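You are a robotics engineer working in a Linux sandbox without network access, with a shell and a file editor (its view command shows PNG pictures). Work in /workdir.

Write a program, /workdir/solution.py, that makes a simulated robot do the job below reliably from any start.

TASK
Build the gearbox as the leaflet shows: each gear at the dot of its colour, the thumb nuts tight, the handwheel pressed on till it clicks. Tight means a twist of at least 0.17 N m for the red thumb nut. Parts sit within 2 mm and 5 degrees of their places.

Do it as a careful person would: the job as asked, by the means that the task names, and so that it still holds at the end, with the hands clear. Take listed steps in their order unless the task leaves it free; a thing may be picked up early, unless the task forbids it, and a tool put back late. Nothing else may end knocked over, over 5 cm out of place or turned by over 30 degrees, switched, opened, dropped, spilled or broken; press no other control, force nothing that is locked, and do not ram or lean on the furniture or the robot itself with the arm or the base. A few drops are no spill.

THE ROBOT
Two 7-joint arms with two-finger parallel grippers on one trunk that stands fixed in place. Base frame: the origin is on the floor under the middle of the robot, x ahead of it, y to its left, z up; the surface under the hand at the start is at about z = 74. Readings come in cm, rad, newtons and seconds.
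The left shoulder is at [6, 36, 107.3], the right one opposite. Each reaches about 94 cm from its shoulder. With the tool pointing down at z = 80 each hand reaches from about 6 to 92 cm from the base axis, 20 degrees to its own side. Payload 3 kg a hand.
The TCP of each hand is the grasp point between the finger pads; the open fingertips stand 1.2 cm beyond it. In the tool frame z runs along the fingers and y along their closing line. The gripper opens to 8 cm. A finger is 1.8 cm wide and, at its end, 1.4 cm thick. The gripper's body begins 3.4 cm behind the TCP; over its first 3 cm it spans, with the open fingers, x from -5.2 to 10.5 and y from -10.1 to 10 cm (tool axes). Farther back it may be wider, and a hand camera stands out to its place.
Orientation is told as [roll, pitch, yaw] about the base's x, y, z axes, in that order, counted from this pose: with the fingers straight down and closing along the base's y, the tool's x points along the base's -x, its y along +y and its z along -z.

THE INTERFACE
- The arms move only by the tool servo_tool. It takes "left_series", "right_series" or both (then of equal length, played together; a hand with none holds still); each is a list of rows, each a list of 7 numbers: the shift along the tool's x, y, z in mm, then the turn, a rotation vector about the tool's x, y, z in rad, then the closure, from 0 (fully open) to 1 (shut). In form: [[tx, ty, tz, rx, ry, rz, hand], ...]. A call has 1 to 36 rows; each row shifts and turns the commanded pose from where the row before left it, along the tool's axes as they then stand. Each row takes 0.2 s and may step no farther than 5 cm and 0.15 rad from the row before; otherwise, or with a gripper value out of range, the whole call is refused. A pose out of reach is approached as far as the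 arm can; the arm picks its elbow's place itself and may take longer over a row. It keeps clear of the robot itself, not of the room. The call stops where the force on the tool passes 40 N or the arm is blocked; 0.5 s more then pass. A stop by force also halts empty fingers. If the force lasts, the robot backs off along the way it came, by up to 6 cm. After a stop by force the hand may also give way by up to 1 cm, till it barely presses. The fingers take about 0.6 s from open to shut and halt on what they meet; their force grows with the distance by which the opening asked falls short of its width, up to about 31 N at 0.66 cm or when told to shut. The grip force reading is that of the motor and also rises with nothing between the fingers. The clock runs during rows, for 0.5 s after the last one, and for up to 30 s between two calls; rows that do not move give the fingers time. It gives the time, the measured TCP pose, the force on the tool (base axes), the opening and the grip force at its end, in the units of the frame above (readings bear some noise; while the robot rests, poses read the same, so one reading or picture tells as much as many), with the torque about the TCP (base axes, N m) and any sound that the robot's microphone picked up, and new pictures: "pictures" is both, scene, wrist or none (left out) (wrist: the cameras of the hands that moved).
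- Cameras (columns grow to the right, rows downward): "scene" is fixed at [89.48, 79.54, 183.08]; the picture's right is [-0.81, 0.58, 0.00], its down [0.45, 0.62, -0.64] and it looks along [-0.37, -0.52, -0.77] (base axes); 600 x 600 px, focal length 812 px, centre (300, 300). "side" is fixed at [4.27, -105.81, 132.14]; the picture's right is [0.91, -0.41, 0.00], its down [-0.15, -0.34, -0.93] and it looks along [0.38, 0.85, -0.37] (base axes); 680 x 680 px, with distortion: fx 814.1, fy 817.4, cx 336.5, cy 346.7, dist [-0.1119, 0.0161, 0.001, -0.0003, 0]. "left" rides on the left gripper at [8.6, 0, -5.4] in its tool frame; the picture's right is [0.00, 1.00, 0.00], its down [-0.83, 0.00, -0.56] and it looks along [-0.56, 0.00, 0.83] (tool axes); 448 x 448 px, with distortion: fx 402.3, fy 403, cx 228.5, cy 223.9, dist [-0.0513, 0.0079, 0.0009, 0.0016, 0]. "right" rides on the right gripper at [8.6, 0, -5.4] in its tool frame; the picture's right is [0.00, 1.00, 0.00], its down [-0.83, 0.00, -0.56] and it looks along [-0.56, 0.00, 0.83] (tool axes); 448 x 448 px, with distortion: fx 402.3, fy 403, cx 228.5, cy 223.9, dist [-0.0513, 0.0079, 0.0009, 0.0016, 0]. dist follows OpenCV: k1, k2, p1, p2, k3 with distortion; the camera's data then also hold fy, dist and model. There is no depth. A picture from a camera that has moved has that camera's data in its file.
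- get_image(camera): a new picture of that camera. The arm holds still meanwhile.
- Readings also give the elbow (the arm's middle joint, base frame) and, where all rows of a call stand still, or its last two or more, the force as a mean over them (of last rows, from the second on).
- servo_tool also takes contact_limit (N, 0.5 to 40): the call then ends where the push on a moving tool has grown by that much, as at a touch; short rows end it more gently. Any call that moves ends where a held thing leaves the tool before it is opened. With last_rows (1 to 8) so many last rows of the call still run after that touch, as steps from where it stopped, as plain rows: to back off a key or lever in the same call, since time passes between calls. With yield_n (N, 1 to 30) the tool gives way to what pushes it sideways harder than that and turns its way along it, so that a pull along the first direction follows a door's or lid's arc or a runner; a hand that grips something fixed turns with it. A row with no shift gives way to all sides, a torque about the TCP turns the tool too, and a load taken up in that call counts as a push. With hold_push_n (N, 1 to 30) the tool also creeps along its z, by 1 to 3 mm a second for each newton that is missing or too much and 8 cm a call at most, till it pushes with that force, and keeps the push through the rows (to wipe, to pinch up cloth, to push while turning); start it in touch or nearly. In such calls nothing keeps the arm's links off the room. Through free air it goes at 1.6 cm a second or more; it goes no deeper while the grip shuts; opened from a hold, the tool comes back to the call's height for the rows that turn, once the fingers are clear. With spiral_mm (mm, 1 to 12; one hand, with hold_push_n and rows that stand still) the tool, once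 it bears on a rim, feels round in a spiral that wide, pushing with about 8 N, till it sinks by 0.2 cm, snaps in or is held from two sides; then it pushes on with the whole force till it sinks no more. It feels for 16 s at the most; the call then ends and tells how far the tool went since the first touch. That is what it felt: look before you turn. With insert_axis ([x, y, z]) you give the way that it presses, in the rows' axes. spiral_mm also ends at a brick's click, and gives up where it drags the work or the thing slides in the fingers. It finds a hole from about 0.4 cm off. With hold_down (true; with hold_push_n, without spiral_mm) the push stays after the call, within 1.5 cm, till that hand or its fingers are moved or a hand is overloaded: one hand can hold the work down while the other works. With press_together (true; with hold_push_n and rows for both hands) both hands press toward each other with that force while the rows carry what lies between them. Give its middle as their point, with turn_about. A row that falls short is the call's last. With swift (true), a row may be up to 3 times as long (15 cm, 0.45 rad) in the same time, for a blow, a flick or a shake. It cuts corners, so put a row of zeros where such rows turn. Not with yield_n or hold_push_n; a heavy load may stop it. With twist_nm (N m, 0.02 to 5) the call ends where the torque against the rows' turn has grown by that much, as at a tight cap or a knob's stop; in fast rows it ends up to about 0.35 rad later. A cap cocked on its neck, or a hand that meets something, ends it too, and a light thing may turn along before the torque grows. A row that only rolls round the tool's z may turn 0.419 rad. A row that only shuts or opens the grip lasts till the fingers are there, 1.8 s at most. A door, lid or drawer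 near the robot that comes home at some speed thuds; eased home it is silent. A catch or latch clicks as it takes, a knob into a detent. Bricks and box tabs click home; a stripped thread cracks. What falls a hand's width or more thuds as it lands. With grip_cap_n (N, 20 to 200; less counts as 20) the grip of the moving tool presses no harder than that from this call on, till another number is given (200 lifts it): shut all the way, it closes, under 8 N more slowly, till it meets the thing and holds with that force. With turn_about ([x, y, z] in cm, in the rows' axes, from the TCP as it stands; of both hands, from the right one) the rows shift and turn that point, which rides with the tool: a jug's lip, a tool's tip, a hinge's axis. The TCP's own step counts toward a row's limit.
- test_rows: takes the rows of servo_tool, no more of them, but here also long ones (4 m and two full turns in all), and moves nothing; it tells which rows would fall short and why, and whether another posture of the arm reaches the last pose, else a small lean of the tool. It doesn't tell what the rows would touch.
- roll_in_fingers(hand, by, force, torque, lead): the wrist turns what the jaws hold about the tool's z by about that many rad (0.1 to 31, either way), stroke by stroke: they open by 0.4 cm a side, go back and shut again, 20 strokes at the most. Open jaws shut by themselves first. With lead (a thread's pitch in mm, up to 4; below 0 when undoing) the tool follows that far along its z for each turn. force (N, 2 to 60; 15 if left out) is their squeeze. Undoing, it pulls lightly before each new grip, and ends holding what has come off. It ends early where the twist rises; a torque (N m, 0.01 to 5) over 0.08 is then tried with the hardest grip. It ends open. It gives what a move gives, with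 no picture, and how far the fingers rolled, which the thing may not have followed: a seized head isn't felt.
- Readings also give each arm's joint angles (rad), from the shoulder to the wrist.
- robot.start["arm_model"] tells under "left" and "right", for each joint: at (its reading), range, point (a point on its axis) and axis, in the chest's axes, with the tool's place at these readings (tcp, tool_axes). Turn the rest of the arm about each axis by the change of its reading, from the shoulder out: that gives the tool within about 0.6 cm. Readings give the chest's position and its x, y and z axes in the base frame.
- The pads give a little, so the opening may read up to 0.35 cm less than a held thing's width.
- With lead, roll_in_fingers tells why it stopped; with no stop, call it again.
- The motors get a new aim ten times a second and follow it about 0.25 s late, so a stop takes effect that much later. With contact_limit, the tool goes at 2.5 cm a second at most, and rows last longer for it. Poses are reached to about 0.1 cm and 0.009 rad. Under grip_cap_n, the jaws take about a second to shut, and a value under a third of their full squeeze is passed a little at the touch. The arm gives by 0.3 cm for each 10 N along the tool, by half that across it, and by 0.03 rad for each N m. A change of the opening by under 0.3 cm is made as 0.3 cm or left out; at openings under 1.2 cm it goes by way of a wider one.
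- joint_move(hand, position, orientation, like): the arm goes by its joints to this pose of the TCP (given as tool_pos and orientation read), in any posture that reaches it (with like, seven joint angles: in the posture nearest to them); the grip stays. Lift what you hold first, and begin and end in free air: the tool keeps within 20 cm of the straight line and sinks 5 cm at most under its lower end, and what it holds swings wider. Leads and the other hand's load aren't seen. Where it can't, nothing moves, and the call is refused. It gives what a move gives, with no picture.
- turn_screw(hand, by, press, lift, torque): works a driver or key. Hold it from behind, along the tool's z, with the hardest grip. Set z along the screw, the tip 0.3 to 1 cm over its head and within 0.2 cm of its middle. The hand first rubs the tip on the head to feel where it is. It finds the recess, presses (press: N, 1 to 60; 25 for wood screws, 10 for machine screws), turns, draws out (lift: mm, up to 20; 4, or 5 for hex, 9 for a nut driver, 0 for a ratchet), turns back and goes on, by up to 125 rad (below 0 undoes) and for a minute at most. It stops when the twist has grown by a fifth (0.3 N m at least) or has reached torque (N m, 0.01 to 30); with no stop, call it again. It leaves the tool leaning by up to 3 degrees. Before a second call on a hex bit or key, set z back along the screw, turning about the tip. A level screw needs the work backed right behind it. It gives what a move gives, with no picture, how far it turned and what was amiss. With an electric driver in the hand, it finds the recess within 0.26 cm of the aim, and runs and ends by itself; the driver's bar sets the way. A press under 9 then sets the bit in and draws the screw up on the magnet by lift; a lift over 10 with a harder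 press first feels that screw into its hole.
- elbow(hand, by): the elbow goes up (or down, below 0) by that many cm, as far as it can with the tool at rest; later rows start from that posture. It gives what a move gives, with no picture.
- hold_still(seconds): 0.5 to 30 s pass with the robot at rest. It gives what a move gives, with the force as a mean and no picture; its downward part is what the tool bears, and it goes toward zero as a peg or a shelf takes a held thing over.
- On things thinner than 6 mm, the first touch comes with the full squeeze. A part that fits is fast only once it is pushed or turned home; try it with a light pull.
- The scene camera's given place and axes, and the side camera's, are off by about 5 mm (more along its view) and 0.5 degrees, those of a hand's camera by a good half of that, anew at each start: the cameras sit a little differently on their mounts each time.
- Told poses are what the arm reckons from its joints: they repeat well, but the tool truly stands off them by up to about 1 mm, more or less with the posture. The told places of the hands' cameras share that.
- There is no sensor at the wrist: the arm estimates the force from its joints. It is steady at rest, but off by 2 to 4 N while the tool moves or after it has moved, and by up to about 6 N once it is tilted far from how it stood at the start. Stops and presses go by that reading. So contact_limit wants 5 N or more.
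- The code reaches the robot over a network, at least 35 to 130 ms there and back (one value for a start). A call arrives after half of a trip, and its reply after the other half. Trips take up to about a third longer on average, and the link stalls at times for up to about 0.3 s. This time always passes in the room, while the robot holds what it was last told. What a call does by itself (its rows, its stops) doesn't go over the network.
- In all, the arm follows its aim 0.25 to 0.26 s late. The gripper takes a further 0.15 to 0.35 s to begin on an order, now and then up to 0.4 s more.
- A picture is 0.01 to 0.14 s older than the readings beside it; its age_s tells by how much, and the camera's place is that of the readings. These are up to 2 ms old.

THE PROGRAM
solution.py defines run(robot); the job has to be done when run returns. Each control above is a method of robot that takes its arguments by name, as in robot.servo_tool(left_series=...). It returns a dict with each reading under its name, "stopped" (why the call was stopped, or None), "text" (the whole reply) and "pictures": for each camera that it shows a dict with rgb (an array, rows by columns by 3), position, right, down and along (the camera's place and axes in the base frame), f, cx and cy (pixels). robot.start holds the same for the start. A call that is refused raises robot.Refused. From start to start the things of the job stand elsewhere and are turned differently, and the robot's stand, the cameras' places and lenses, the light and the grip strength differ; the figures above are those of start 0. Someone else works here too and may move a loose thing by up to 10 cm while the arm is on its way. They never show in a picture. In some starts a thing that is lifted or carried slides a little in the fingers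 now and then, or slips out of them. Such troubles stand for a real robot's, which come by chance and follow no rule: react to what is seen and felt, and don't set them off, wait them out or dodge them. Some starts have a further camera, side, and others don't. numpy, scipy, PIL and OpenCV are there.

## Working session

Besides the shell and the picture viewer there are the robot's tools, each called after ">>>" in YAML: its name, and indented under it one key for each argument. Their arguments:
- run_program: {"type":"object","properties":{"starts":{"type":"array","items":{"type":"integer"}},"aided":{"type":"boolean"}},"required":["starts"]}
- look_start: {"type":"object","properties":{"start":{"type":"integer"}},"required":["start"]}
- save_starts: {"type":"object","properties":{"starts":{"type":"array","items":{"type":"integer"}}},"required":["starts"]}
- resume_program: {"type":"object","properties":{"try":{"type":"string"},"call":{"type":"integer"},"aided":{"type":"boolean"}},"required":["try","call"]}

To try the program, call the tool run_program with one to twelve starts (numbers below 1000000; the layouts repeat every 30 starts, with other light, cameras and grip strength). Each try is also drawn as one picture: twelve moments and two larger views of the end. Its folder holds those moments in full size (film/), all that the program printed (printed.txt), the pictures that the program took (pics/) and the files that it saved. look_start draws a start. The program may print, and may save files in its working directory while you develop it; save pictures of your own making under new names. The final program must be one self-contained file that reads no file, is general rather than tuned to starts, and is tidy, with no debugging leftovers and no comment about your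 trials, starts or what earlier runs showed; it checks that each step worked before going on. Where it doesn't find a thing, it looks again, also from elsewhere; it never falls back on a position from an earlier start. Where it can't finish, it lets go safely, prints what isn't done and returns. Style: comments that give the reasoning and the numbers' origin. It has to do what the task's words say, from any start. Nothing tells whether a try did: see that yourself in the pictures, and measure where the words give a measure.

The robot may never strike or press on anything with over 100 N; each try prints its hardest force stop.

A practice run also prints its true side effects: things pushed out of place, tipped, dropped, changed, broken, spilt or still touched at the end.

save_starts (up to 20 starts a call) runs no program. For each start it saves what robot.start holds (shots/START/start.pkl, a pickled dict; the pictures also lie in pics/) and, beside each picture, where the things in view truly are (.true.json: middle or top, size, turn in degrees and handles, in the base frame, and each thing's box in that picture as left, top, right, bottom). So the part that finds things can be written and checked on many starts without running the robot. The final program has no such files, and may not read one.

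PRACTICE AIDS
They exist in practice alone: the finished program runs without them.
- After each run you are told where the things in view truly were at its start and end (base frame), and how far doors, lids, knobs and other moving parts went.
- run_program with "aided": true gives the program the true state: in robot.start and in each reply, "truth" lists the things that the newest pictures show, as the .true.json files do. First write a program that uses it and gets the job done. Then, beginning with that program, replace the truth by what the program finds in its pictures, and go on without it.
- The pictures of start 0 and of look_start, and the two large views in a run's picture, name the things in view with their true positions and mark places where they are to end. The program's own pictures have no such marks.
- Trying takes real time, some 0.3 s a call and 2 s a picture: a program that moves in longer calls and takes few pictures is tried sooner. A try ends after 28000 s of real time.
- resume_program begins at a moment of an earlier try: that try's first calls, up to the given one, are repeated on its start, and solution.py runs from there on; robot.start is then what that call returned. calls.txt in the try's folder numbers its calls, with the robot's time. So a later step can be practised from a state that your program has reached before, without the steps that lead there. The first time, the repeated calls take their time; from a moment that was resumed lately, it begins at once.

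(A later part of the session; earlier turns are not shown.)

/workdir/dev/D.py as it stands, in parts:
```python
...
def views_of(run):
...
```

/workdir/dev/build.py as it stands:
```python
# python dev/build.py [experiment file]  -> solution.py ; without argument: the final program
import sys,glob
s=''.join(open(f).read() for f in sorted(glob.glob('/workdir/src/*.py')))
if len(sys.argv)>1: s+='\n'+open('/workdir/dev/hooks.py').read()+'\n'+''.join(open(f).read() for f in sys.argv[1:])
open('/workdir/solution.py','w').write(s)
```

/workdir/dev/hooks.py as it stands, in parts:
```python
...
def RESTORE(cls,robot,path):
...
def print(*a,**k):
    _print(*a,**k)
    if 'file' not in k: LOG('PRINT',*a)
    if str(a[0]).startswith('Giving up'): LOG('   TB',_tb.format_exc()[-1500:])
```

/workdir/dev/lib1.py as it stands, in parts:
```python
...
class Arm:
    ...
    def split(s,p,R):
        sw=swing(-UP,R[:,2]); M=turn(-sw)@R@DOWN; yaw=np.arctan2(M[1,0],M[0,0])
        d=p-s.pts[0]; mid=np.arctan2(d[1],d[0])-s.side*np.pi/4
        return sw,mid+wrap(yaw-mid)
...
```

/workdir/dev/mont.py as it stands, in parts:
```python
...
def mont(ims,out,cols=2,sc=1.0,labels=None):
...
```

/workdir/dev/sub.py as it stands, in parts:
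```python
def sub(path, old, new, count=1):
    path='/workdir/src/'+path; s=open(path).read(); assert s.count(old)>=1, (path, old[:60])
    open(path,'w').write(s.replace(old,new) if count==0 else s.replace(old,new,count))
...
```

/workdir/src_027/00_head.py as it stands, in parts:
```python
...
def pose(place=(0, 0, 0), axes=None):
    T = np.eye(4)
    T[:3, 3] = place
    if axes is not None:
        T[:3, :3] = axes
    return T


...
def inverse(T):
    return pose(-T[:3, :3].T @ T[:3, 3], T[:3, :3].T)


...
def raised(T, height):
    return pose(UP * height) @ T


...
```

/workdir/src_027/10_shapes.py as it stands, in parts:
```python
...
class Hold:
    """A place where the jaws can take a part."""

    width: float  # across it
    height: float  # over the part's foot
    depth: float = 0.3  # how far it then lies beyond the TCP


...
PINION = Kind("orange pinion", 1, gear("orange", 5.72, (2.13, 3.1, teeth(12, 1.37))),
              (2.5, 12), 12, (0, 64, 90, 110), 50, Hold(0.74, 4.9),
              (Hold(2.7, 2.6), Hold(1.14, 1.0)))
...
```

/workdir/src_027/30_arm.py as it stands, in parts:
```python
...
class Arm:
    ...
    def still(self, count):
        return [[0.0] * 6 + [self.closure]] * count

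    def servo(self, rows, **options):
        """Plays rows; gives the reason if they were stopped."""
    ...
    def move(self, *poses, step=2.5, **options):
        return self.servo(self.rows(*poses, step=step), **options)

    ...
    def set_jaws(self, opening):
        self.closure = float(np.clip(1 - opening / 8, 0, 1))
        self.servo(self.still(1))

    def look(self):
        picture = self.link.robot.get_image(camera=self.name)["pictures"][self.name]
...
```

>>> resume_program:
  try: "028_start68"
  call: 378

```text
start 68: the program ran to its end; ended at 687 s after 99 calls; force stops 0; side effects: none; picture: runs/033_start68/film.png
truly, at the start (base frame, cm): gearbox base middle [49.6, 0.5, 77.3], turned 87.0 degrees; orange pinion middle [55.6, 42.2, 76.9], turned -97.0 degrees; yellow double gear middle [51.4, 27.7, 77.1], turned -89.0 degrees; blue output gear middle [56.4, 17.6, 76.4], turned 124.0 degrees; ball bearing middle [40.6, 29.3, 76.4], turned -74.0 degrees; ball bearing middle [42.0, 24.1, 76.4], turned -74.0 degrees; ball bearing middle [43.5, 18.9, 76.4], turned -74.0 degrees; ball bearing middle [35.4, 27.8, 76.4], turned -74.0 degrees; ball bearing middle [36.9, 22.6, 76.4], turned -74.0 degrees; ball bearing middle [38.3, 17.5, 76.4], turned -74.0 degrees; white spacer middle [27.2, -6.1, 75.6], turned -126.0 degrees; white spacer middle [57.6, -13.7, 75.6], turned -156.0 degrees; white spacer middle [59.0, -8.4, 75.6], turned 100.0 degrees; white spacer middle [32.1, -31.4, 75.6], turned 90.0 degrees; teal top plate middle [37.5, -6.7, 75.7], turned -86.0 degrees; red thumb nut middle [49.0, -16.3, 74.7], turned -175.0 degrees
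truly, at the end (base frame, cm): gearbox base middle [49.6, 0.5, 77.3], turned 87.0 degrees; orange pinion middle [52.2, 17.0, 78.3], turned -94.0 degrees; yellow double gear middle [49.6, 0.5, 77.9], turned -62.0 degrees; blue output gear middle [49.8, 4.3, 77.9], turned 62.0 degrees; ball bearing middle [49.5, -3.4, 75.8], turned -137.0 degrees; ball bearing middle [62.1, 6.0, 74.3], turned 166.0 degrees; ball bearing middle [35.4, 27.8, 76.4], turned -74.0 degrees; ball bearing middle [30.0, 10.2, 74.3], turned -78.0 degrees; white spacer middle [27.2, -6.1, 75.6], turned -126.0 degrees; white spacer middle [57.6, -13.7, 75.6], turned -156.0 degrees; white spacer middle [59.0, -8.4, 75.6], turned 100.0 degrees; white spacer middle [32.1, -31.4, 75.6], turned 90.0 degrees; teal top plate middle [37.5, -6.7, 75.7], turned -86.0 degrees; red thumb nut middle [49.0, -16.3, 74.7], turned -175.0 degrees; red thumb nut middle [49.2, -25.0, 76.1], turned 30.0 degrees; red thumb nut middle [42.0, -33.9, 74.7], turned 9.0 degrees
0.43:-/-0 0.20:-/0 0.20:-/1 0.19:-/0 0.16:-/0 0.19:-/1 0.16:-/1 0.15:-/1 0.19:-/1 0.14:-/1 0.06:-/2 0.06:-/0 0.02:-/0 0.02:-/0 0.04:-/-1 0.03:-/1 -0.02:-/0 0.02:-/2 -0.01:-/0 -0.04:-/-0 -0.03:-/0 -0.06:-/0 -0.05:-/0 -0.10:-/0 -0.05:-/-0 -0.09:-/-1 -0.16:-/-0 -0.06:-/3 -0.21:-/0 -0.17:-/0 -0.12:-/-0 -0.27:-/1 -0.11:-/1
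```

```bash
cd /workdir && cat > dev/x11.py <<'E'
def run(robot):
    b=RESTORE(Fitter,robot,'/workdir/runs/028_start68/state_4.pkl'); arm=b.arms[0]; _N[0]=378; arm.closure=1-1.74/8
    T0=arm.tool; out=[]; rng=np.random.default_rng(1)
    def shut():
        d=(inverse(T0)@arm.tool)[:3,3]; arm.closure=1.0; s=arm.servo(arm.still(1),grip_cap_n=20); out.append('%.2f,%.2f:%s'%(d[1],-d[2],(s or '-').split('limit at ')[-1][:3])); ok=arm.opening>0.3; arm.set_jaws(1.74); return ok
    arm.move(raised(T0,0.45)); shut()
    for rep in range(60):
        arm.move(raised(T0,rng.uniform(-0.06,0.06))@pose([0,rng.uniform(0.02,0.1)*(-1)**rep,0]))
        if not shut(): break
    print(*out)
E
python dev/build.py dev/x11.py
```

```text
(no output)
```

>>> resume_program:
  try: "028_start68"
  call: 378

```text
start 68: the program ran to its end; ended at 776 s after 183 calls; force stops 2, the hardest at 128 N; side effects: none; picture: runs/034_start68/film.png
truly, at the start (base frame, cm): gearbox base middle [49.6, 0.5, 77.3], turned 87.0 degrees; orange pinion middle [55.6, 42.2, 76.9], turned -97.0 degrees; yellow double gear middle [51.4, 27.7, 77.1], turned -89.0 degrees; blue output gear middle [56.4, 17.6, 76.4], turned 124.0 degrees; ball bearing middle [40.6, 29.3, 76.4], turned -74.0 degrees; ball bearing middle [42.0, 24.1, 76.4], turned -74.0 degrees; ball bearing middle [43.5, 18.9, 76.4], turned -74.0 degrees; ball bearing middle [35.4, 27.8, 76.4], turned -74.0 degrees; ball bearing middle [36.9, 22.6, 76.4], turned -74.0 degrees; ball bearing middle [38.3, 17.5, 76.4], turned -74.0 degrees; white spacer middle [27.2, -6.1, 75.6], turned -126.0 degrees; white spacer middle [57.6, -13.7, 75.6], turned -156.0 degrees; white spacer middle [59.0, -8.4, 75.6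], turned 100.0 degrees; white spacer middle [32.1, -31.4, 75.6], turned 90.0 degrees; teal top plate middle [37.5, -6.7, 75.7], turned -86.0 degrees; red thumb nut middle [49.0, -16.3, 74.7], turned -175.0 degrees
truly, at the end (base frame, cm): gearbox base middle [49.6, 0.5, 77.3], turned 87.0 degrees; orange pinion middle [52.2, 16.9, 78.3], turned -104.0 degrees; yellow double gear middle [49.6, 0.5, 77.9], turned -62.0 degrees; blue output gear middle [49.8, 4.3, 77.9], turned 62.0 degrees; ball bearing middle [49.5, -3.4, 75.8], turned -137.0 degrees; ball bearing middle [62.1, 6.0, 74.3], turned 166.0 degrees; ball bearing middle [35.4, 27.8, 76.4], turned -74.0 degrees; ball bearing middle [30.0, 10.2, 74.3], turned -78.0 degrees; white spacer middle [27.2, -6.1, 75.6], turned -126.0 degrees; white spacer middle [57.6, -13.7, 75.6], turned -156.0 degrees; white spacer middle [59.0, -8.4, 75.6], turned 100.0 degrees; white spacer middle [32.1, -31.4, 75.6], turned 90.0 degrees; teal top plate middle [37.5, -6.7, 75.7], turned -86.0 degrees; red thumb nut middle [49.0, -16.3, 74.7], turned -175.0 degrees; red thumb nut middle [49.2, -25.0, 76.1], turned 30.0 degrees; red thumb nut middle [42.0, -33.9, 74.7], turned 9.0 degrees
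-0.01,0.44:- 0.15,-0.02:- -0.05,-0.05:- 0.05,-0.10:- -0.01,0.05:- -0.01,0.04:- -0.05,0.04:- 0.04,-0.05:- 0.00,-0.06:- 0.06,-0.02:- -0.03,-0.10:- 0.10,0.08:- -0.20,-0.03:- 0.08,0.08:- -0.02,-0.01:- 0.13,-0.03:40  0.01,-0.03:- 0.07,0.02:- -0.09,-0.07:- 0.05,-0.07:- 0.05,-0.04:- 0.03,-0.00:128 -0.10,-0.05:- 0.06,0.09:- -0.09,-0.01:- 0.04,-0.04:- -0.03,0.00:- 0.11,-0.09:- -0.03,0.02:- 0.03,0.03:- -0.03,-0.07:- -0.02,-0.01:- 0.01,0.07:- 0.03,0.07:- -0.08,-0.03:- 0.04,-0.03:- 0.01,-0.05:- -0.01,-0.04:- 0.00,0.08:- 0.11,-0.05:- -0.11,0.12:- 0.09,0.00:- -0.06,0.04:- 0.06,0.03:- -0.07,0.05:- -0.01,-0.07:- -0.01,-0.02:- -0.01,-0.04:- -0.08,0.09:- 0.15,-0.13:- -0.05,0.02:- 0.05,-0.06:- -0.08,-0.00:- 0.05,0.02:- -0.02,0.05:- 0.02,0.04:- -0.05,-0.00:- 0.07,-0.07:- 0.06,-0.05:- -0.02,-0.03:- -0.05,0.05:-
```

```bash
cd /workdir && cat > dev/x11.py <<'E'
def run(robot):
    b=RESTORE(Fitter,robot,'/workdir/runs/028_start68/state_4.pkl'); arm=b.arms[0]; _N[0]=378; arm.closure=1-1.74/8
    T0=arm.tool; out=[]; rng=np.random.default_rng(2); n=0
    def shut():
        d=(inverse(T0)@arm.tool)[:3,3]; arm.closure=1.0; s=arm.servo(arm.still(1),grip_cap_n=20)
        if s: out.append('%d %.2f,%.2f:%s'%(n,d[1],-d[2],s.split('limit at ')[-1][:3]))
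        ok=arm.opening>0.3; arm.set_jaws(1.74); return ok
    arm.move(raised(T0,0.45)); shut()
    for n in range(420):
        arm.move(raised(T0,(0,0.3,-0.45)[n//2%3]+rng.uniform(-0.02,0.02))@pose([0,rng.uniform(0.02,0.1)*(-1)**n,0]))
        if not shut(): break
    print(n,*out,sep=' | ')
E
python dev/build.py dev/x11.py
```

```text
(no output)
```

>>> resume_program:
  try: "028_start68"
  call: 378

```text
start 68: the program ran to its end; ended at 1995 s after 1263 calls; force stops 1, the hardest at 40 N; side effects: none; picture: runs/035_start68/film.png
truly, at the start (base frame, cm): gearbox base middle [49.6, 0.5, 77.3], turned 87.0 degrees; orange pinion middle [55.6, 42.2, 76.9], turned -97.0 degrees; yellow double gear middle [51.4, 27.7, 77.1], turned -89.0 degrees; blue output gear middle [56.4, 17.6, 76.4], turned 124.0 degrees; ball bearing middle [40.6, 29.3, 76.4], turned -74.0 degrees; ball bearing middle [42.0, 24.1, 76.4], turned -74.0 degrees; ball bearing middle [43.5, 18.9, 76.4], turned -74.0 degrees; ball bearing middle [35.4, 27.8, 76.4], turned -74.0 degrees; ball bearing middle [36.9, 22.6, 76.4], turned -74.0 degrees; ball bearing middle [38.3, 17.5, 76.4], turned -74.0 degrees; white spacer middle [27.2, -6.1, 75.6], turned -126.0 degrees; white spacer middle [57.6, -13.7, 75.6], turned -156.0 degrees; white spacer middle [59.0, -8.4, 75.6], turned 100.0 degrees; white spacer middle [32.1, -31.4, 75.6], turned 90.0 degrees; teal top plate middle [37.5, -6.7, 75.7], turned -86.0 degrees; red thumb nut middle [49.0, -16.3, 74.7], turned -175.0 degrees
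truly, at the end (base frame, cm): gearbox base middle [49.6, 0.5, 77.3], turned 87.0 degrees; orange pinion middle [52.0, 17.1, 78.3], turned -104.0 degrees; yellow double gear middle [49.6, 0.5, 77.9], turned -62.0 degrees; blue output gear middle [49.8, 4.3, 77.9], turned 62.0 degrees; ball bearing middle [49.5, -3.4, 75.8], turned -137.0 degrees; ball bearing middle [62.1, 6.0, 74.3], turned 166.0 degrees; ball bearing middle [35.4, 27.8, 76.4], turned -74.0 degrees; ball bearing middle [30.0, 10.2, 74.3], turned -78.0 degrees; white spacer middle [27.2, -6.1, 75.6], turned -126.0 degrees; white spacer middle [57.6, -13.7, 75.6], turned -156.0 degrees; white spacer middle [59.0, -8.4, 75.6], turned 100.0 degrees; white spacer middle [32.1, -31.4, 75.6], turned 90.0 degrees; teal top plate middle [37.5, -6.7, 75.7], turned -86.0 degrees; red thumb nut middle [49.0, -16.3, 74.7], turned -175.0 degrees; red thumb nut middle [49.2, -25.0, 76.1], turned 30.0 degrees; red thumb nut middle [42.0, -33.9, 74.7], turned 9.0 degrees
419 | 277 -0.05,-0.02:40
```

```bash
cd /workdir && python - <<'E'
exec(open('dev/sub.py').read())
sub('10_shapes.py','(0, 64, 90, 110), 50, Hold(0.74, 4.9),','(0, 64, 90, 110), 50, Hold(0.74, 5.0, 0.45),')
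sub('10_shapes.py','''    """A place where the jaws can take a part."""
''','''    """A place where the jaws can take a part.

    None has the part's top 0.5 cm behind the TCP, where shutting pads can wedge it down.
    """
''')
sub('30_arm.py','''        self.servo(self.still(1))

    def look''','''        if self.servo(self.still(1)):  # a stop by force halts the fingers half way
            self.servo(self.still(1))

    def look''')
E
for s in 64 68 63 75 62; do echo == $s; grep -E 'INSPECT|DROP|PRINT|STOCK' runs/028_start$s/log.txt | tail -6 | cut -c1-150; grep 'look.*inspect' runs/028_start$s/log.txt | tail -2; done; cat dev/show.py | head -20; cat dev/D.py
```

```text
== 64
[932] PRINT Trying again: there is no room to grasp or to push the top plate.
[969] STOCK [('bearing', 3), ('blue gear', 0), ('yellow gear', 0), ('orange pinion', 0), ('spacer', 0), ('top plate', 1), ('thumb nut', 4), ('handwhee
[974] INSPECT left top plate [43.68 11.05 75.73] lean 5
[974] PRINT Trying again: there is no room to grasp or to push the top plate.
[974] PRINT Giving up: the top plate did not go in.
[975] PRINT Not fitted: top plate, bearing, bearing, bearing, thumb nut, thumb nut, thumb nut, thumb nut, handwheel.
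[972]     look left view<inspect
[974]     look left view<inspect
== 68
[884] PRINT Trying again: there is no room to grasp or to push the top plate.
[922] STOCK [('bearing', 3), ('blue gear', 0), ('yellow gear', 0), ('orange pinion', 0), ('spacer', 0), ('top plate', 1), ('thumb nut', 4), ('handwhee
[926] INSPECT right top plate [42.5  -3.7  75.74] lean 5
[926] PRINT Trying again: there is no room to grasp or to push the top plate.
[926] PRINT Giving up: the top plate did not go in.
[927] PRINT Not fitted: top plate, bearing, bearing, bearing, thumb nut, thumb nut, thumb nut, thumb nut, handwheel.
[924]     look right view<inspect
[926]     look right view<inspect
== 63
[1484] STOCK [('bearing', 0), ('blue gear', 0), ('yellow gear', 0), ('orange pinion', 0), ('spacer', 0), ('top plate', 0), ('thumb nut', 4), ('handwhe
[1626] PRINT Trying again: no bearing is to be seen.
[1672] STOCK [('bearing', 0), ('blue gear', 0), ('yellow gear', 0), ('orange pinion', 0), ('spacer', 0), ('top plate', 0), ('thumb nut', 4), ('handwhe
[1814] PRINT Trying again: no bearing is to be seen.
[1814] PRINT Giving up: the bearing did not go in.
[1815] PRINT Not fitted: bearing, thumb nut, thumb nut, thumb nut, thumb nut, handwheel.
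[698]     look right view<inspect
[700]     look right view<inspect
== 75
[1225] STOCK [('bearing', 1), ('blue gear', 0), ('yellow gear', 0), ('orange pinion', 0), ('spacer', 0), ('top plate', 0), ('thumb nut', 4), ('handwhe
[1229] PRINT Trying again: the bearing is not where it was seen.
[1267] STOCK [('bearing', 1), ('blue gear', 0), ('yellow gear', 0), ('orange pinion', 0), ('spacer', 0), ('top plate', 0), ('thumb nut', 4), ('handwhe
[1271] PRINT Trying again: the bearing is not where it was seen.
[1271] PRINT Giving up: the bearing did not go in.
[1272] PRINT Not fitted: bearing, thumb nut, thumb nut, thumb nut, thumb nut, handwheel.
[1269]     look right view<inspect
[1271]     look right view<inspect
== 62
[517] PRINT Trying again: the jaws shut to 0.0 cm, which is not the blue gear.
[563] STOCK [('bearing', 3), ('blue gear', 1), ('yellow gear', 1), ('orange pinion', 1), ('spacer', 4), ('top plate', 0), ('thumb nut', 4), ('handwhee
[567] INSPECT right blue gear [45.96  5.19 77.01] lean 49
[575] PRINT Trying again: the jaws shut to 0.0 cm, which is not the blue gear.
[575] PRINT Giving up: the blue gear did not go in.
[576] PRINT Not fitted: blue gear, yellow gear, orange pinion, spacer, spacer, spacer, spacer, top plate, bearing, bearing, bearing, thumb nut, thumb 
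[565]     look right view<inspect
[567]     look right view<inspect
# python dev/show.py run cols scale n1 n2 ...  -> v/a.png ; no numbers: list
exec(open('dev/D.py').read())
V=views_of(sys.argv[1])
if len(sys.argv)==2: print([(v.n,v.tag) for v in V])
else:
    W=[v for v in V if str(v.n) in sys.argv[4:]]
    mont([v.rgb[:,:,::-1].copy() for v in W],'v/a.png',int(sys.argv[2]),float(sys.argv[3]),[f'{v.n} {v.tag}' for v in W])
# dataset helpers: exec this
import sys,pickle,glob,time,json; sys.path.insert(0,'dev')
for _f in sorted(glob.glob('src/*.py')): exec(compile(open(_f).read(),_f,'exec'))
from mont import mont
np.set_printoptions(precision=3,suppress=True,linewidth=170); LOG=print
NOM=pose([8.6,0,-5.4],np.array([[0,1,0],[-0.8274,0,-0.5616],[-0.5616,0,0.8274]]).T)
def load(path):
    L=pickle.load(open(path+'/log.pkl','rb')); eyes={}; V=[]; T=None
    for v in L:
        if v['tag']=='truth': T=v['T']; continue
        tool=pose(v['p'],v['R'])
        if v['hand'] not in eyes: eyes[v['hand']]=Eye(v['pic'],tool); eyes[v['hand']].mount=NOM.copy()
        w=View(eyes[v['hand']],v['pic'],tool,v['w']); w.tag=v['tag']; w.hand=v['hand']; V.append(w)
    for h,e in eyes.items():
        c=np.concatenate([chroma_of(w.rgb)[:330:4,::4].reshape(-1,2) for w in V if w.hand==h])
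        c=c[norm(c-WOOD,axis=1)<0.2]; e.wood=np.median(c,0)
    return V,eyes,T
def overlay(view,items,crop=None,sc=3,pad=14):
    P=[view.outline(s,T,c)[0] for s,T in items for c in s.prisms]; P=np.concatenate(P)
    if crop is None and len(P): crop=np.r_[np.maximum(P.min(0)-pad,0),np.minimum(P.max(0)+pad,448)].astype(int)
    if crop is None: crop=(0,0,448,448)
    x0,y0,x1,y1=crop; im=view.rgb[y0:y1,x0:x1,::-1]
    if sc>10: sc=sc/max(im.shape[:2])
    im=cv2.resize(im,None,fx=sc,fy=sc,interpolation=cv2.INTER_CUBIC)
    for p in P: cv2.circle(im,tuple(np.round(((p-[x0,y0]+0.5)*sc-0.5)*16).astype(int)),12,(255,0,255),-1,cv2.LINE_AA,4)
    return im
def plane(view,T,ra,rb,s=80,grid=0.5,gain=1.2):
    A,B=np.meshgrid(np.arange(ra[0],ra[1],1/s),np.arange(rb[1],rb[0],-1/s))
    uv=view.project(apply(T,np.stack([A,B,0*A],-1))).astype(np.float32)
    im=cv2.remap(view.rgb[:,:,::-1],uv[...,0],uv[...,1],cv2.INTER_CUBIC); im=np.clip(im*gain,0,255).astype(np.uint8)
    if grid:
        for x in np.arange(np.ceil(ra[0]/grid)*grid,ra[1],grid):
            for y in np.arange(np.ceil(rb[0]/grid)*grid,rb[1],grid):
                u,v=int(round((x-ra[0])*s)),int(round((rb[1]-y)*s)); whole=abs(x-round(x))+abs(y-round(y))<1e-6
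                cv2.drawMarker(im,(u,v),(255,255,0) if whole else (0,0,0),cv2.MARKER_CROSS,7 if whole else 3)
                if whole and abs(x-np.ceil(ra[0]))<1e-6: cv2.putText(im,'%g'%y,(2,v-3),0,0.4,(255,255,255))
                if whole and abs(y-np.ceil(rb[0]))<1e-6: cv2.putText(im,'%g'%x,(u+2,im.shape[0]-4),0,0.4,(255,255,255))
    return im
def side(view,c,ra,rb,**k):
    d=unit((np.array(c)-view.camera[:3,3])*[1,1,0]); a=np.cross(d,UP); return plane(view,pose(c,np.c_[a,UP,np.cross(a,UP)]),ra,rb,**k)
def resid(shape,T,views,reach=2):
    out=[]
    for v,c in product(views,shape.prisms):
        p,n,_=v.outline(shape,T,c)
        if len(p)>=4:
            o,f=v.edges(c,p,n,reach); out.append(o[f])
    o=np.concatenate(out); return np.round([np.median(o),1.48*np.median(abs(o-np.median(o)))],2)
DOTS=Shape(*[(c,1.9,1.9,circle(0.45,24,(x,3.6))) for c,x in (('blue',-3.85),('yellow',0),('orange',3.85))])
def calib(V,eyes,T0):
    out={}
    for h in eyes:
        W=[v for v in V if v.hand==h and v.tag=='cal']
        if W: out[h]=fit(DOTS,T0,W,[1,1,1,0,0,0.1],reaches=(16,12,8,5,3,2,2),mount_spread=[.3,.3,.3,.01,.01,.01])
    return out
def tune(make,par,jobs,spread,step=0.04,rounds=3,slack=0.7):
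    """jobs: list of [T,views]"""
    def score(par,refit=False):
        s=make(**par); tot=0
        for j in jobs:
            T=fit(s,j[0],j[1],spread,reaches=(3,2,2) if refit else (2,))
            if refit: j[0]=T
            tot+=match(s,T,j[1],slack)
        return tot/len(jobs)
    for r in range(rounds):
        best=score(par,True)
        for k in par:
            for sg in (1,-1):
                moved=False
                while True:
                    p=dict(par); p[k]=round(p[k]+sg*step,3); s=score(p)
                    if s>best+1e-4: best,par,moved=s,p,True
                    else: break
                if moved: break
        step/=2; print(round(best,3),par)
    return par
def load0(path):
    V,e,_=load(path); M=pickle.load(open('v/mount0.pkl','rb'))
    for h in e: e[h].mount=M[h]
    return V
def load7(s):
    V,e,T=load(f'runs/007_start{s}'); b=[t for t in T if t['name']=='gearbox base'][0]
    best=None
    for flip in (0,180):
        T0=upright(b['centre'][:2]+[74],rad(b['yaw']+flip)); m=match(DOTS,T0,[v for v in V if v.tag=='cal'][:3],5)
        if best is None or m>best[0]: best=m,T0
    return V,e,T,calib(V,e,best[1])
def truth(T,name): return [t for t in T if t['name']==name]
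def views_of(run):
    out=[]; f=open(f'runs/{run}/views.pkl','rb')
    while True:
        try: d=pickle.load(f)
        except EOFError: break
        e=Eye.__new__(Eye); e.mount,e.wood=d['mount'],d['wood']
        v=View(e,dict(rgb=d['rgb'],f=d['focal'][0],fy=d['focal'][1],cx=d['centre'][0],cy=d['centre'][1],dist=d['lens']),d['tool'],d['opening'])
        v.n,v.tag,v.hand,v.load,v.grasp=d['n'],d['tag'],d['hand'],d['load'],d['grasp']; v.base=d.get('base'); out.append(v)
    return out
def state_of(run,name):
    st=pickle.load(open(f'runs/{run}/state_{name}.pkl','rb')); L=[]
    for d in st['things']:
        k=KINDS[d['kind']] if d['kind'] is not None else None
        t=Thing(k.shape if k else ([BASE,LEAFLET]+RACKS)[d['shape']],d['pose'],k); vars(t).update({a:v for a,v in d.items() if a not in('kind','shape')}); L.append(t)
    return L
class _FakeLink:
    pass
def bench_of(run,name):
    st=pickle.load(open(f'runs/{run}/state_{name}.pkl','rb')); b=Fitter.__new__(Fitter); b.things=state_of(run,name); b.link=_FakeLink(); b.link.readings={}
    b.base,b.leaflet=b.things[:2]; b.plan=Plan.__new__(Plan); vars(b.plan).update(pickle.load(open(f'runs/{run}/state_survey.pkl','rb'))['plan']); b.arms=[]; b.working=None
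    for nm,d in zip(('left','right'),st['arms']):
        a=Arm.__new__(Arm); a.link,a.name,a.side=b.link,nm,1 if nm=='left' else -1; vars(a).update(d['model']); a.eye=Eye.__new__(Eye); a.eye.mount,a.eye.wood=d['mount'],d['wood']
        a.barred=[]; a.hold=None; a.level=d['level']; a.closure,a.grasp,a.load=0,None,None; b.arms.append(a); b.link.readings[nm+'_grip_width']=3.3
    return b
```

```bash
cd /workdir && cat > dev/multi.py <<'E'
# python dev/multi.py cols scale run:n ...
exec(open('dev/D.py').read())
W=[];L=[];C={}
for a in sys.argv[3:]:
    r,n=a.split(':'); 
    if r not in C: C={r:views_of(r)}
    V=C[r]
    v=min(V,key=lambda v:abs(v.n-int(n))); W.append(v.rgb[:,:,::-1].copy()); L.append(f'{r[-2:]} {v.n} {v.tag}')
mont(W,'v/a.png',int(sys.argv[1]),float(sys.argv[2]),L)
E
grep 'look.*look_round' runs/028_start63/log.txt | tail -4; python dev/multi.py 4 0.9 028_start64:972 028_start68:924 028_start75:1269 028_start75:1271 028_start62:565 028_start62:567 028_start63:1668 028_start63:1672; cat src/25_find.py
```

```text
[1666]     look right view<look_round
[1668]     look right view<look_round
[1670]     look right view<look_round
[1672]     look right view<look_round

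# ---------------------------------------------------------------- finding things

FREE = [0.6, 0.6, 0.6, 0.2, 0.2, 0.3]  # spreads for fit(): any way,
LEVEL = [0.6, 0.6, 0.6, 0, 0, 0.3]  # and staying upright
LIKELY = 0.58  # real parts have a likeness of 0.7 to 0.95, look-alikes of 0.5 at most


def showing(views, point, most=4):
    """The nearest views that have a point well inside the picture."""
    around = np.array([[0, 0], [14, 0], [-14, 0], [0, 14], [0, -14]])
    views = [view for view in views if view.sees(view.project(point) + around).all()]
    return sorted(views, key=lambda view: norm(view.camera[:3, 3] - point))[:most]


def spots_of(view, colour, area, height):
    """Centre pixels of the patches that would have that area (cm2) at that height."""
    _, areas, centres = view.patches(colour)
    for size, centre in zip(areas[1:], centres[1:]):
        if size > 12:
            local = apply(inverse(view.camera), view.hit(centre, height))
            if area[0] < size * local[2] ** 3 / norm(local) / view.focal.prod() < area[1]:
                yield centre


def find_base(views):
    """The base's pose from its three dots in a row, or None."""
    best, height = (None, 0), BENCH_Z + BLOCK_TOP
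    for view in views:
        dots = [[view.hit(p, height) for p in spots_of(view, colour, (0.2, 1.3), height)]
                for colour in POCKETS]
        for blue, yellow, orange in product(*dots):
            if abs(norm(orange - blue) - 7.7) < 0.7 and norm(blue + orange - 2 * yellow) < 0.6:
                T = upright(yellow, heading(orange - blue)) @ pose([0, -3.6, -BLOCK_TOP])
                near = showing(views, yellow)
                T = fit(DOTS, T, near, LEVEL, (8, 5, 3))
                best = max(best, (T, match(DOTS, T, near, 3) * len(near)), key=lambda b: b[1])
    return best[0]


def sightings(kind, views):
    """Points over the bench where rays to patches of a kind's colour and size cross."""
    rays = [(view.camera[:3, 3], view.ray(centre)) for view in views
            for centre in spots_of(view, kind.colour, kind.area, BENCH_Z + 2)]
    crossings = []
    for (a, u), (b, v) in combinations(rays, 2):
        if norm(a - b) > 3 and u @ v < 0.995:
            s, t = np.linalg.lstsq(np.c_[u, -v], b - a, rcond=None)[0]
            gap, point = norm(a + s * u - b - t * v), (a + s * u + b + t * v) / 2
            if gap < 0.5 + 0.25 * kind.shape.radius and -1 < point[2] - BENCH_Z < 9:
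                crossings.append(point)
    while crossings:
        near = norm(np.array(crossings)[:, None] - crossings, axis=2) < 0.7 * kind.shape.radius
        group = near[near.sum(1).argmax()]
        yield np.median(np.array(crossings)[group], 0)
        crossings = [point for point, used in zip(crossings, group) if not used]


def polish(kind, T, views, spread=FREE):
    """Fits a nearly right pose, trying each phase of the teeth or lobes."""
    pitch = 2 * np.pi / kind.order if kind.order > 2 else 0
    poses = [fit(kind.shape, T @ upright([0, 0, 0], pitch * share), views, spread, (4, 3, 2, 2))
             for share in ((0, 1 / 3, -1 / 3) if pitch else (0,))]
    return max(poses, key=lambda T: match(kind.shape, T, views))


def likeness(kind, T, views):
    return (overlap(kind.shape, T, views) + match(kind.shape, T, views, 1.5)) / 2


def recognise(kind, point, views):
    """The pose of a part whose middle is near point, however it lies, and its likeness."""
    shape, guesses = kind.shape, []
    spins = np.arange(0, 360 / kind.order, 18) if kind.order in (1, 2) else [0]
    for lean in kind.leans:
        ways = np.arange(0, 360, 45) if lean % 180 else [0]
        for way, spin in product(ways, spins[::4] if lean % 180 else spins):
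            axes = turn(UP * rad(way)) @ turn(EY * rad(lean)) @ turn(UP * rad(spin))
            guesses.append(pose(point, axes) @ pose(-shape.middle))
    guesses.sort(key=lambda T: -overlap(shape, T, views[:2]))
    # Standing up and standing on its head look much alike, so both always get a full fit.
    plain = [next((T for T in guesses if T[2, 2] * sign > 0.99), None) for sign in (1, -1)]
    tried = [T for T in plain if T is not None] + [T for T in guesses if abs(T[2, 2]) < 0.99][:4]
    reach = int(np.clip(3 * shape.radius, 8, 24))

    def spread(T):  # a bearing's thin ring says little about a slight lean
        return LEVEL if kind is BEARING and T[2, 2] > 0.99 else np.multiply(FREE, [2, 2, 2, 1, 1, 1])

    def merit(T):  # where outlines leave a doubt, it lies in a way that it can rest in
        odd = np.abs(lean_of(T) - rad(kind.leans)).min() > rad(20) and kind is not SPACER
        return likeness(kind, T, views) - 0.05 * (odd or kind is BEARING and T[2, 2] < 0.99)

    poses = [fit(shape, T, views, spread(T), (reach, reach, reach // 2, 4)) for T in tried]
    best = max((polish(kind, T, views, spread(T)) for T in sorted(poses, key=merit)[-2:]), key=merit)
    if kind is SPACER and best[2, 2] < 0:  # its two ends are alike
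        best = best @ pose(2 * shape.middle, turn(EX * np.pi))
    if lean_of(best) < rad({PLATE: 2, BEARING: 8}.get(kind, 5)):
        best = fit(shape, straightened(best, shape.middle), views, LEVEL, (3, 2, 2))
    return best, likeness(kind, best, views)


def find_parts(kind, views, allowed, known=()):
    """Further parts of a kind at places that pass allowed(point), the likeliest first."""
    scores = {}

    def new(point):
        return all(norm(point - other.middle) > 1.2 for other in [*known, *scores])

    for point in filter(allowed, sightings(kind, views)):
        near = showing(views, point, 3)
        if len(near) > 1 and new(point):
            T, score = recognise(kind, point, near)
            sunk = BENCH_Z - apply(T, kind.shape.cloud)[:, 2].min()  # far views tell height poorly
            thing = Thing(kind.shape, raised(T, max(sunk, 0)), kind)
            if score > LIKELY and new(thing.middle):
                scores[thing] = score
    return sorted(scores, key=scores.get, reverse=True)


def straightened(T, pivot):
    return nudged(T, np.r_[0, 0, 0, swing(T[:3, 2], UP)], pivot)


class Plan:
    """The views' colour masks laid over a level plane, nearer views counting more."""

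    CELL = 0.25

    def __init__(self, views, height):
        self.corner = np.array([10, -80, height])
        self.points = self.corner + self.CELL * np.moveaxis(np.mgrid[:420, :640, :1], 0, -1)[:, :, 0]
        pixels = [view.project(self.points).astype(np.float32) for view in views]
        weights = [sample(view.clear, p) / norm(self.points - view.camera[:3, 3], axis=-1) ** 4
                   for view, p in zip(views, pixels)]
        self.share = {colour: np.float32(sum(
            sample(view.mask(colour), p) * w for view, p, w in zip(views, pixels, weights))
            / (sum(weights) + 1e-12)) for colour in ("bench", "rack", "grey")}
        self.seen = sum(weights) > 0

    def cells(self, points):
        index = np.round((np.asarray(points) - self.corner)[..., :2] / self.CELL).astype(int)
        return tuple(np.moveaxis(np.clip(index, 0, np.array(self.points.shape[:2]) - 1), -1, 0))

    def search(self, layer, ring, yaws):
        """The pose at which a ring holds most of a layer and has least of it just outside."""
        half = int(norm(ring, axis=1).max() / self.CELL) + 6
        best = (-np.inf, None)
        for yaw in yaws:
            inside = np.zeros((2 * half + 1,) * 2, np.uint8)
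            turned = ring @ turn(UP * yaw)[:2, :2].T / self.CELL + half
            cv2.fillPoly(inside, [np.round(turned[:, ::-1]).astype(np.int32)], 1)
            outside = cv2.dilate(inside, np.ones((11, 11))) - inside
            score = cv2.filter2D(layer, -1, inside / inside.sum() - outside / outside.sum(),
                                 borderType=cv2.BORDER_CONSTANT)
            place = self.points[np.unravel_index(score.argmax(), score.shape)]
            best = max(best, (score.max(), upright([*place[:2], BENCH_Z], yaw)), key=lambda b: b[0])
        return best


def find_moved_base(views, old):
    """Where the base's grey outline is now; gears may hide its dots by then."""
    plan = Plan(views, BENCH_Z + 1)
    layer = plan.share["grey"] + 1 - plan.share["bench"] - plan.share["rack"]
    layer[norm((plan.points - old[:3, 3])[..., :2], axis=-1) > 26] = 0
    T = plan.search(layer, FLANGE, heading(old[:, 0]) + rad(np.arange(-45, 46, 3)))[1]
    return fit(BASE, T, showing(views, T[:3, 3]), [1, 1, 0, 0, 0, 0.1], (12, 8, 5, 3))


def find_racks(views):
    """The wooden racks that the parts came on; they are darker than the bench."""
    plan = Plan(views, BENCH_Z + RACK_TOP / 2)
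    covered = plan.seen * np.clip(1 - sum(plan.share.values()), 0, 1)  # parts may hide a rack
    layer, yaws = plan.share["rack"] + 0.6 * covered, rad(np.arange(0, 180, 5))
    rings = {shape: shape.prisms["rack"][0][0][0, :, :2] for shape in RACKS}
    while rings:  # the best fit first, as a small rack also fits into a large one
        score, T, shape = max(((*plan.search(layer, ring, yaws), shape)
                               for shape, ring in rings.items()), key=lambda found: found[0])
        if score < 0.36:  # the bench's far edges reach 0.35
            return
        T = fit(shape, T, showing(views, T[:3, 3]), [1, 1, 0, 0, 0, 0.1], (8, 5, 3, 2))
        local = apply(inverse(T), plan.points)
        layer[(np.abs(local[..., :2]) < rings.pop(shape).max(0) + 0.5).all(-1)] = 0
        yield Thing(shape, T)


def find_leaflet(views, base):
    """The leaflet, by its lower edge: a grey band 42 cm long with bench before it."""
    plan = Plan(views, BENCH_Z + 0.3)
    layer = cv2.morphologyEx(plan.share["grey"], cv2.MORPH_OPEN, np.ones((5, 5)))
    local = apply(inverse(base), plan.points)
    layer[(np.abs(local[..., :2]) < [11.5, 5.9]).all(-1) | (plan.points[..., 0] < base[0, 3])] = 0
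    before = np.roll(plan.share["bench"], 6, axis=0)  # 1.5 cm nearer to the robot
    score, T = plan.search(layer * before, mirrored([(0.6, 21)]), rad(np.arange(-40, 41, 2)))
    if score < 0.25:
        return None
    T = T @ pose([-0.6, 0, 0]) @ LEAFLET_SLOPE
    T = fit(LEAFLET, T, showing(views, T[:3, 3]), [1, 1, 0, 0, 0, 0.03], (12, 8, 5, 3))
    return Thing(LEAFLET, T)
```

View /workdir/v/a.png

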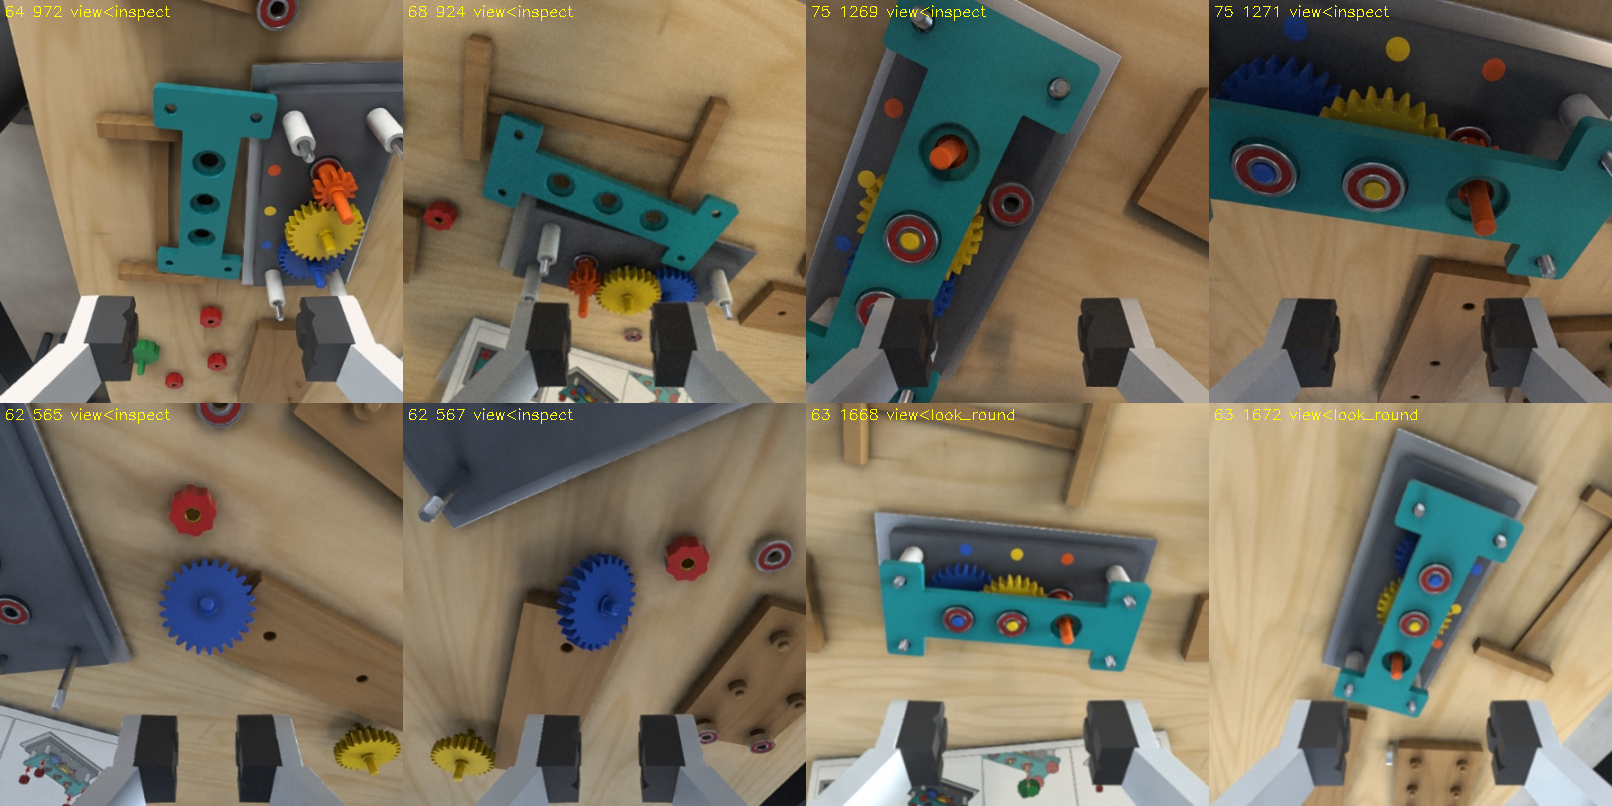

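```bash
cd /workdir && sed -n 1,93p src/10_shapes.py; grep -n 'hold.height' src/*.py dev/hooks.py | cut -c1-160; cat dev/t_spare.py | head -20
```

```text
# ---------------------------------------------------------------- the things of the job

def toothed(count, profile):
    """A ring that repeats a profile of (share of the pitch, radius) pairs."""
    share, radius = np.tile(np.array(profile, float), (count, 1)).T
    a = (np.repeat(np.arange(count), len(profile)) + share) * 2 * np.pi / count
    return np.c_[np.cos(a), np.sin(a)] * radius[:, None]


def teeth(count, radius):
    """A gear's rim, with a tooth on the x axis."""
    return toothed(count, [(-0.3, radius - 0.39), (-0.09, radius), (0.09, radius),
                           (0.3, radius - 0.39)])


def lobes(count, outer, inner):
    """A knob's rim, with a lobe on the x axis."""
    share = np.arange(6) / 6
    return toothed(count, np.c_[share, inner + (outer - inner) * np.cos(np.pi * share) ** 2])


def polygon(corners):
    """A ring through the corners, in steps short enough to follow the lens's bending."""
    pairs = zip(np.array(corners, float), np.roll(corners, -1, 0))
    return np.concatenate([np.linspace(a, b, int(norm(b - a) / 0.5) + 1, endpoint=False)
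                           for a, b in pairs])


def mirrored(quarter, centre=(0, 0)):
    """The ring that has these corners (from the x axis to the y axis) in each quadrant."""
    half = list(quarter) + [(-x, y) for x, y in quarter[::-1]]
    return polygon(half + [(-x, -y) for x, y in half]) + centre


class Shape:
    """Prisms along a thing's own z axis: (colour, from z, to z, outline, holes...).

    Prisms of colour None can't be told from their background and only count as
    obstacles. An insert is a disc of another colour on both ends of the thing.
    """

    def __init__(self, *prisms, insert=None):
        self.prisms, self.insert = {}, insert
        walls, tops = {}, []
        for colour, low, high, *rings in prisms:
            self.prisms.setdefault(colour, []).append(
                [np.array([at_height(ring, z) for z in sorted({low, high})]) for ring in rings])
            levels = np.linspace(low, high, int((high - low) / 0.4 + 1.99))
            walls.setdefault(colour, []).extend(at_height(r, z) for r in rings for z in levels)
            rim = rings[0].astype(np.float32)
            grid = product(*[np.arange(a + 0.3, b, 0.6) for a, b in zip(rim.min(0), rim.max(0))])
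            tops += [(*p, high) for p in grid if cv2.pointPolygonTest(rim, p, False) > 0]
        self.prisms.pop(None, None)
        self.walls = {colour: np.concatenate(points) for colour, points in walls.items()}
        self.cloud = np.concatenate([*self.walls.values(), np.reshape(tops, (-1, 3))])
        self.ends = self.cloud[:, 2].min(), self.cloud[:, 2].max()
        self.middle = UP * np.mean(self.ends)
        self.radius = norm(self.cloud - self.middle, axis=1).max()

    def facing_insert(self, viewpoint):
        """The insert's ring as seen from a point in the thing's own frame (may be empty)."""
        beyond = viewpoint[2] - self.middle[2]
        if self.insert is None or abs(beyond) < np.ptp(self.ends):
            return np.zeros((0, 3))
        return at_height(self.insert, self.ends[int(beyond > 0)])


def gear(colour, length, *levels):
    """Journals of radius 0.37 at both ends, a collar between, and the toothed levels."""
    return Shape((colour, 0, length, circle(0.37, 20)), (colour, 0.6, 3.3, circle(0.57, 20)),
                 *[(colour, *level) for level in levels])


# The base's frame: origin on the bench, x from the blue dot to the orange, dots toward +y.
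POCKETS = {"blue": (-3.85, 0), "yellow": (0, 0), "orange": (3.85, 0)}
STUDS = list(product((-7.8, 7.8), (-2.7, 2.7)))
BLOCK_TOP, STUD_TOP, POCKET_DEPTH = 1.9, 6.6, 0.4
FLANGE, BLOCK = mirrored([(11, 5.4)]), mirrored([(9.6, 4.38)])
DOT_PRISMS = [(colour, BLOCK_TOP, BLOCK_TOP, circle(0.45, 24, (x, 3.6)))
              for colour, (x, _) in POCKETS.items()]
DOTS = Shape(*DOT_PRISMS)
# The base's walls mirror the bench, so only its two top faces count as grey.
BASE = Shape(*DOT_PRISMS, ("grey", 0.5, 0.5, FLANGE), ("grey", BLOCK_TOP, BLOCK_TOP, BLOCK),
             (None, 0, 0.5, FLANGE), (None, 0.5, BLOCK_TOP, BLOCK),
             *[(None, BLOCK_TOP, STUD_TOP, circle(0.3, 8, stud)) for stud in STUDS])
PLATE_RINGS = [mirrored([(9.19, 3.56), (8.97, 3.78), (6.62, 3.78), (6.4, 3.56), (6.4, 1.9)]),
               *[circle(0.36, 16, stud) for stud in STUDS]]
PLATE_OUTLINE = Shape(("teal", 0, 0.7, PLATE_RINGS[0]))  # bearings and nuts cover its holes
RACK_TOP = 1.4
RACKS = [Shape(("rack", 0, RACK_TOP, mirrored([(11.1, 3.5)]))),
         Shape(("rack", 0, RACK_TOP, mirrored([(10.1, 4.8)])),
               *[(None, RACK_TOP, 2.3, circle(0.25, 6, (x, y)))
src/50_hands.py:20:    axis, held = grasp[:3, 2], UP * hold.height
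src/50_hands.py:79:        centre = apply(thing.pose, [shift, 0, hold.height])
src/50_hands.py:209:                T = fit(kind.shape, nudged(pose(), step, UP * arm.hold.height), views, spread,
src/60_job.py:318:            grasp = inverse(pose(UP * (NUT.hold.height + NUT.hold.depth), DOWN))
dev/hooks.py:61:_wrap(Fitter,'regard',lambda b,p,r,a,v:LOG('REGARD',_r(apply(a.grasp,UP*a.hold.height)),'by',_r(apply(a.grasp,UP*a.hold.height)-apply(p['grasp']
exec(open('dev/D.py').read())
b=bench_of('024_start35','4'); t=b.loose(PINION)[0]; V=[v for v in views_of('024_start35') if v.n in(292,294)]
t.pose,s=recognise(PINION,np.array([56.39,6.41,77.59]),V); print(s,np.degrees(lean_of(t.pose)))
for a in b.arms:
    t0=time.time(); c,h,g=b.grasping(a,t,SEATS[5]); print(a.name,c,h,g is not None and np.degrees(tilt_of(g)),time.time()-t0)
b=bench_of('024_start39','3'); t=b.loose(YELLOW)[0]; V=[v for v in views_of('024_start39') if 256<v.n<=261]
t.pose,s=recognise(YELLOW,np.array([65.28,14.23,76.2]),V); print(s,np.degrees(lean_of(t.pose)))
for a in b.arms:
    t0=time.time(); c,h,g=b.grasping(a,t,SEATS[4]); print(a.name,c,h,g is not None and np.degrees(tilt_of(g)),time.time()-t0)
    if g is not None:
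        a.load,a.grasp,a.hold=t,g,h; T=t.pose@inverse(g); b.link.readings.update({a.name+'_tool_pos':T[:3,3],a.name+'_orientation':[0,0,0]}); r=b.resting(a); print('rest lean',np.degrees(lean_of(r@g))); a.load=None
```

```bash
cd /workdir && grep -n '^def \|^class \|    def ' src/20_view.py; sed -n '/^def match/,$p' src/20_view.py
```

```text
14:def chroma_of(rgb):
19:def sample(image, pixels):
24:class Eye:
27:    def __init__(self, picture, tool):
32:    def balance(self, views):
38:class View:
41:    def __init__(self, eye, picture, tool, opening):
52:    def camera(self):
55:    def seen_from(self, frame):
62:    def past(self, shape, T):
68:    def bend(self, local):
79:    def project(self, points):
82:    def ray(self, pixel):
87:    def hit(self, pixel, height):
93:    def clear(self):
103:    def sees(self, pixels):
106:    def mask(self, colour):
124:    def brighter_than_base(self):
135:    def patches(self, colour):
143:    def silhouette(self, shape, T, colour):
168:    def footprint(self, shape, T, colour):
176:    def outline(self, shape, T, colour):
194:    def edges(self, colour, pixels, normals, reach):
216:def nudged(T, step, pivot):
222:def fit(shape, T, views, spread, reaches=(12, 8, 5, 3, 2, 2), mount_spread=None):
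238:    def state(x):
271:def match(shape, T, views, slack=1.0):
283:def overlap(shape, T, views):
def match(shape, T, views, slack=1.0):
    """The share of the outline in view that has a colour edge within about slack px."""
    marks = [np.zeros(0)]
    for view, colour in product(views, shape.prisms):
        pixels, normals, _ = view.outline(shape, T, colour)
        if len(pixels) >= 4:
            offset, found = view.edges(colour, pixels, normals, int(2 * slack + 1))
            marks.append(found * np.exp(-0.5 * (offset / slack) ** 2))
    marks = np.concatenate(marks)
    return marks.sum() / max(len(marks), 12)


def overlap(shape, T, views):
    """Common area of the silhouette and the coloured patches it lies on, over their union."""
    common = either = 0
    for view, colour in product(views, shape.prisms):
        drawn = view.footprint(shape, T, colour)
        labels, areas = view.patches(colour)[:2]
        under = np.bincount(labels[drawn], minlength=len(areas))[1:]
        common += under.sum()
        # A patch that runs on into something else costs half the silhouette at most.
        either += drawn.sum() + min((areas[1:] - under)[under > 0].sum(), drawn.sum() / 2)
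    return common / max(either, 1)
```

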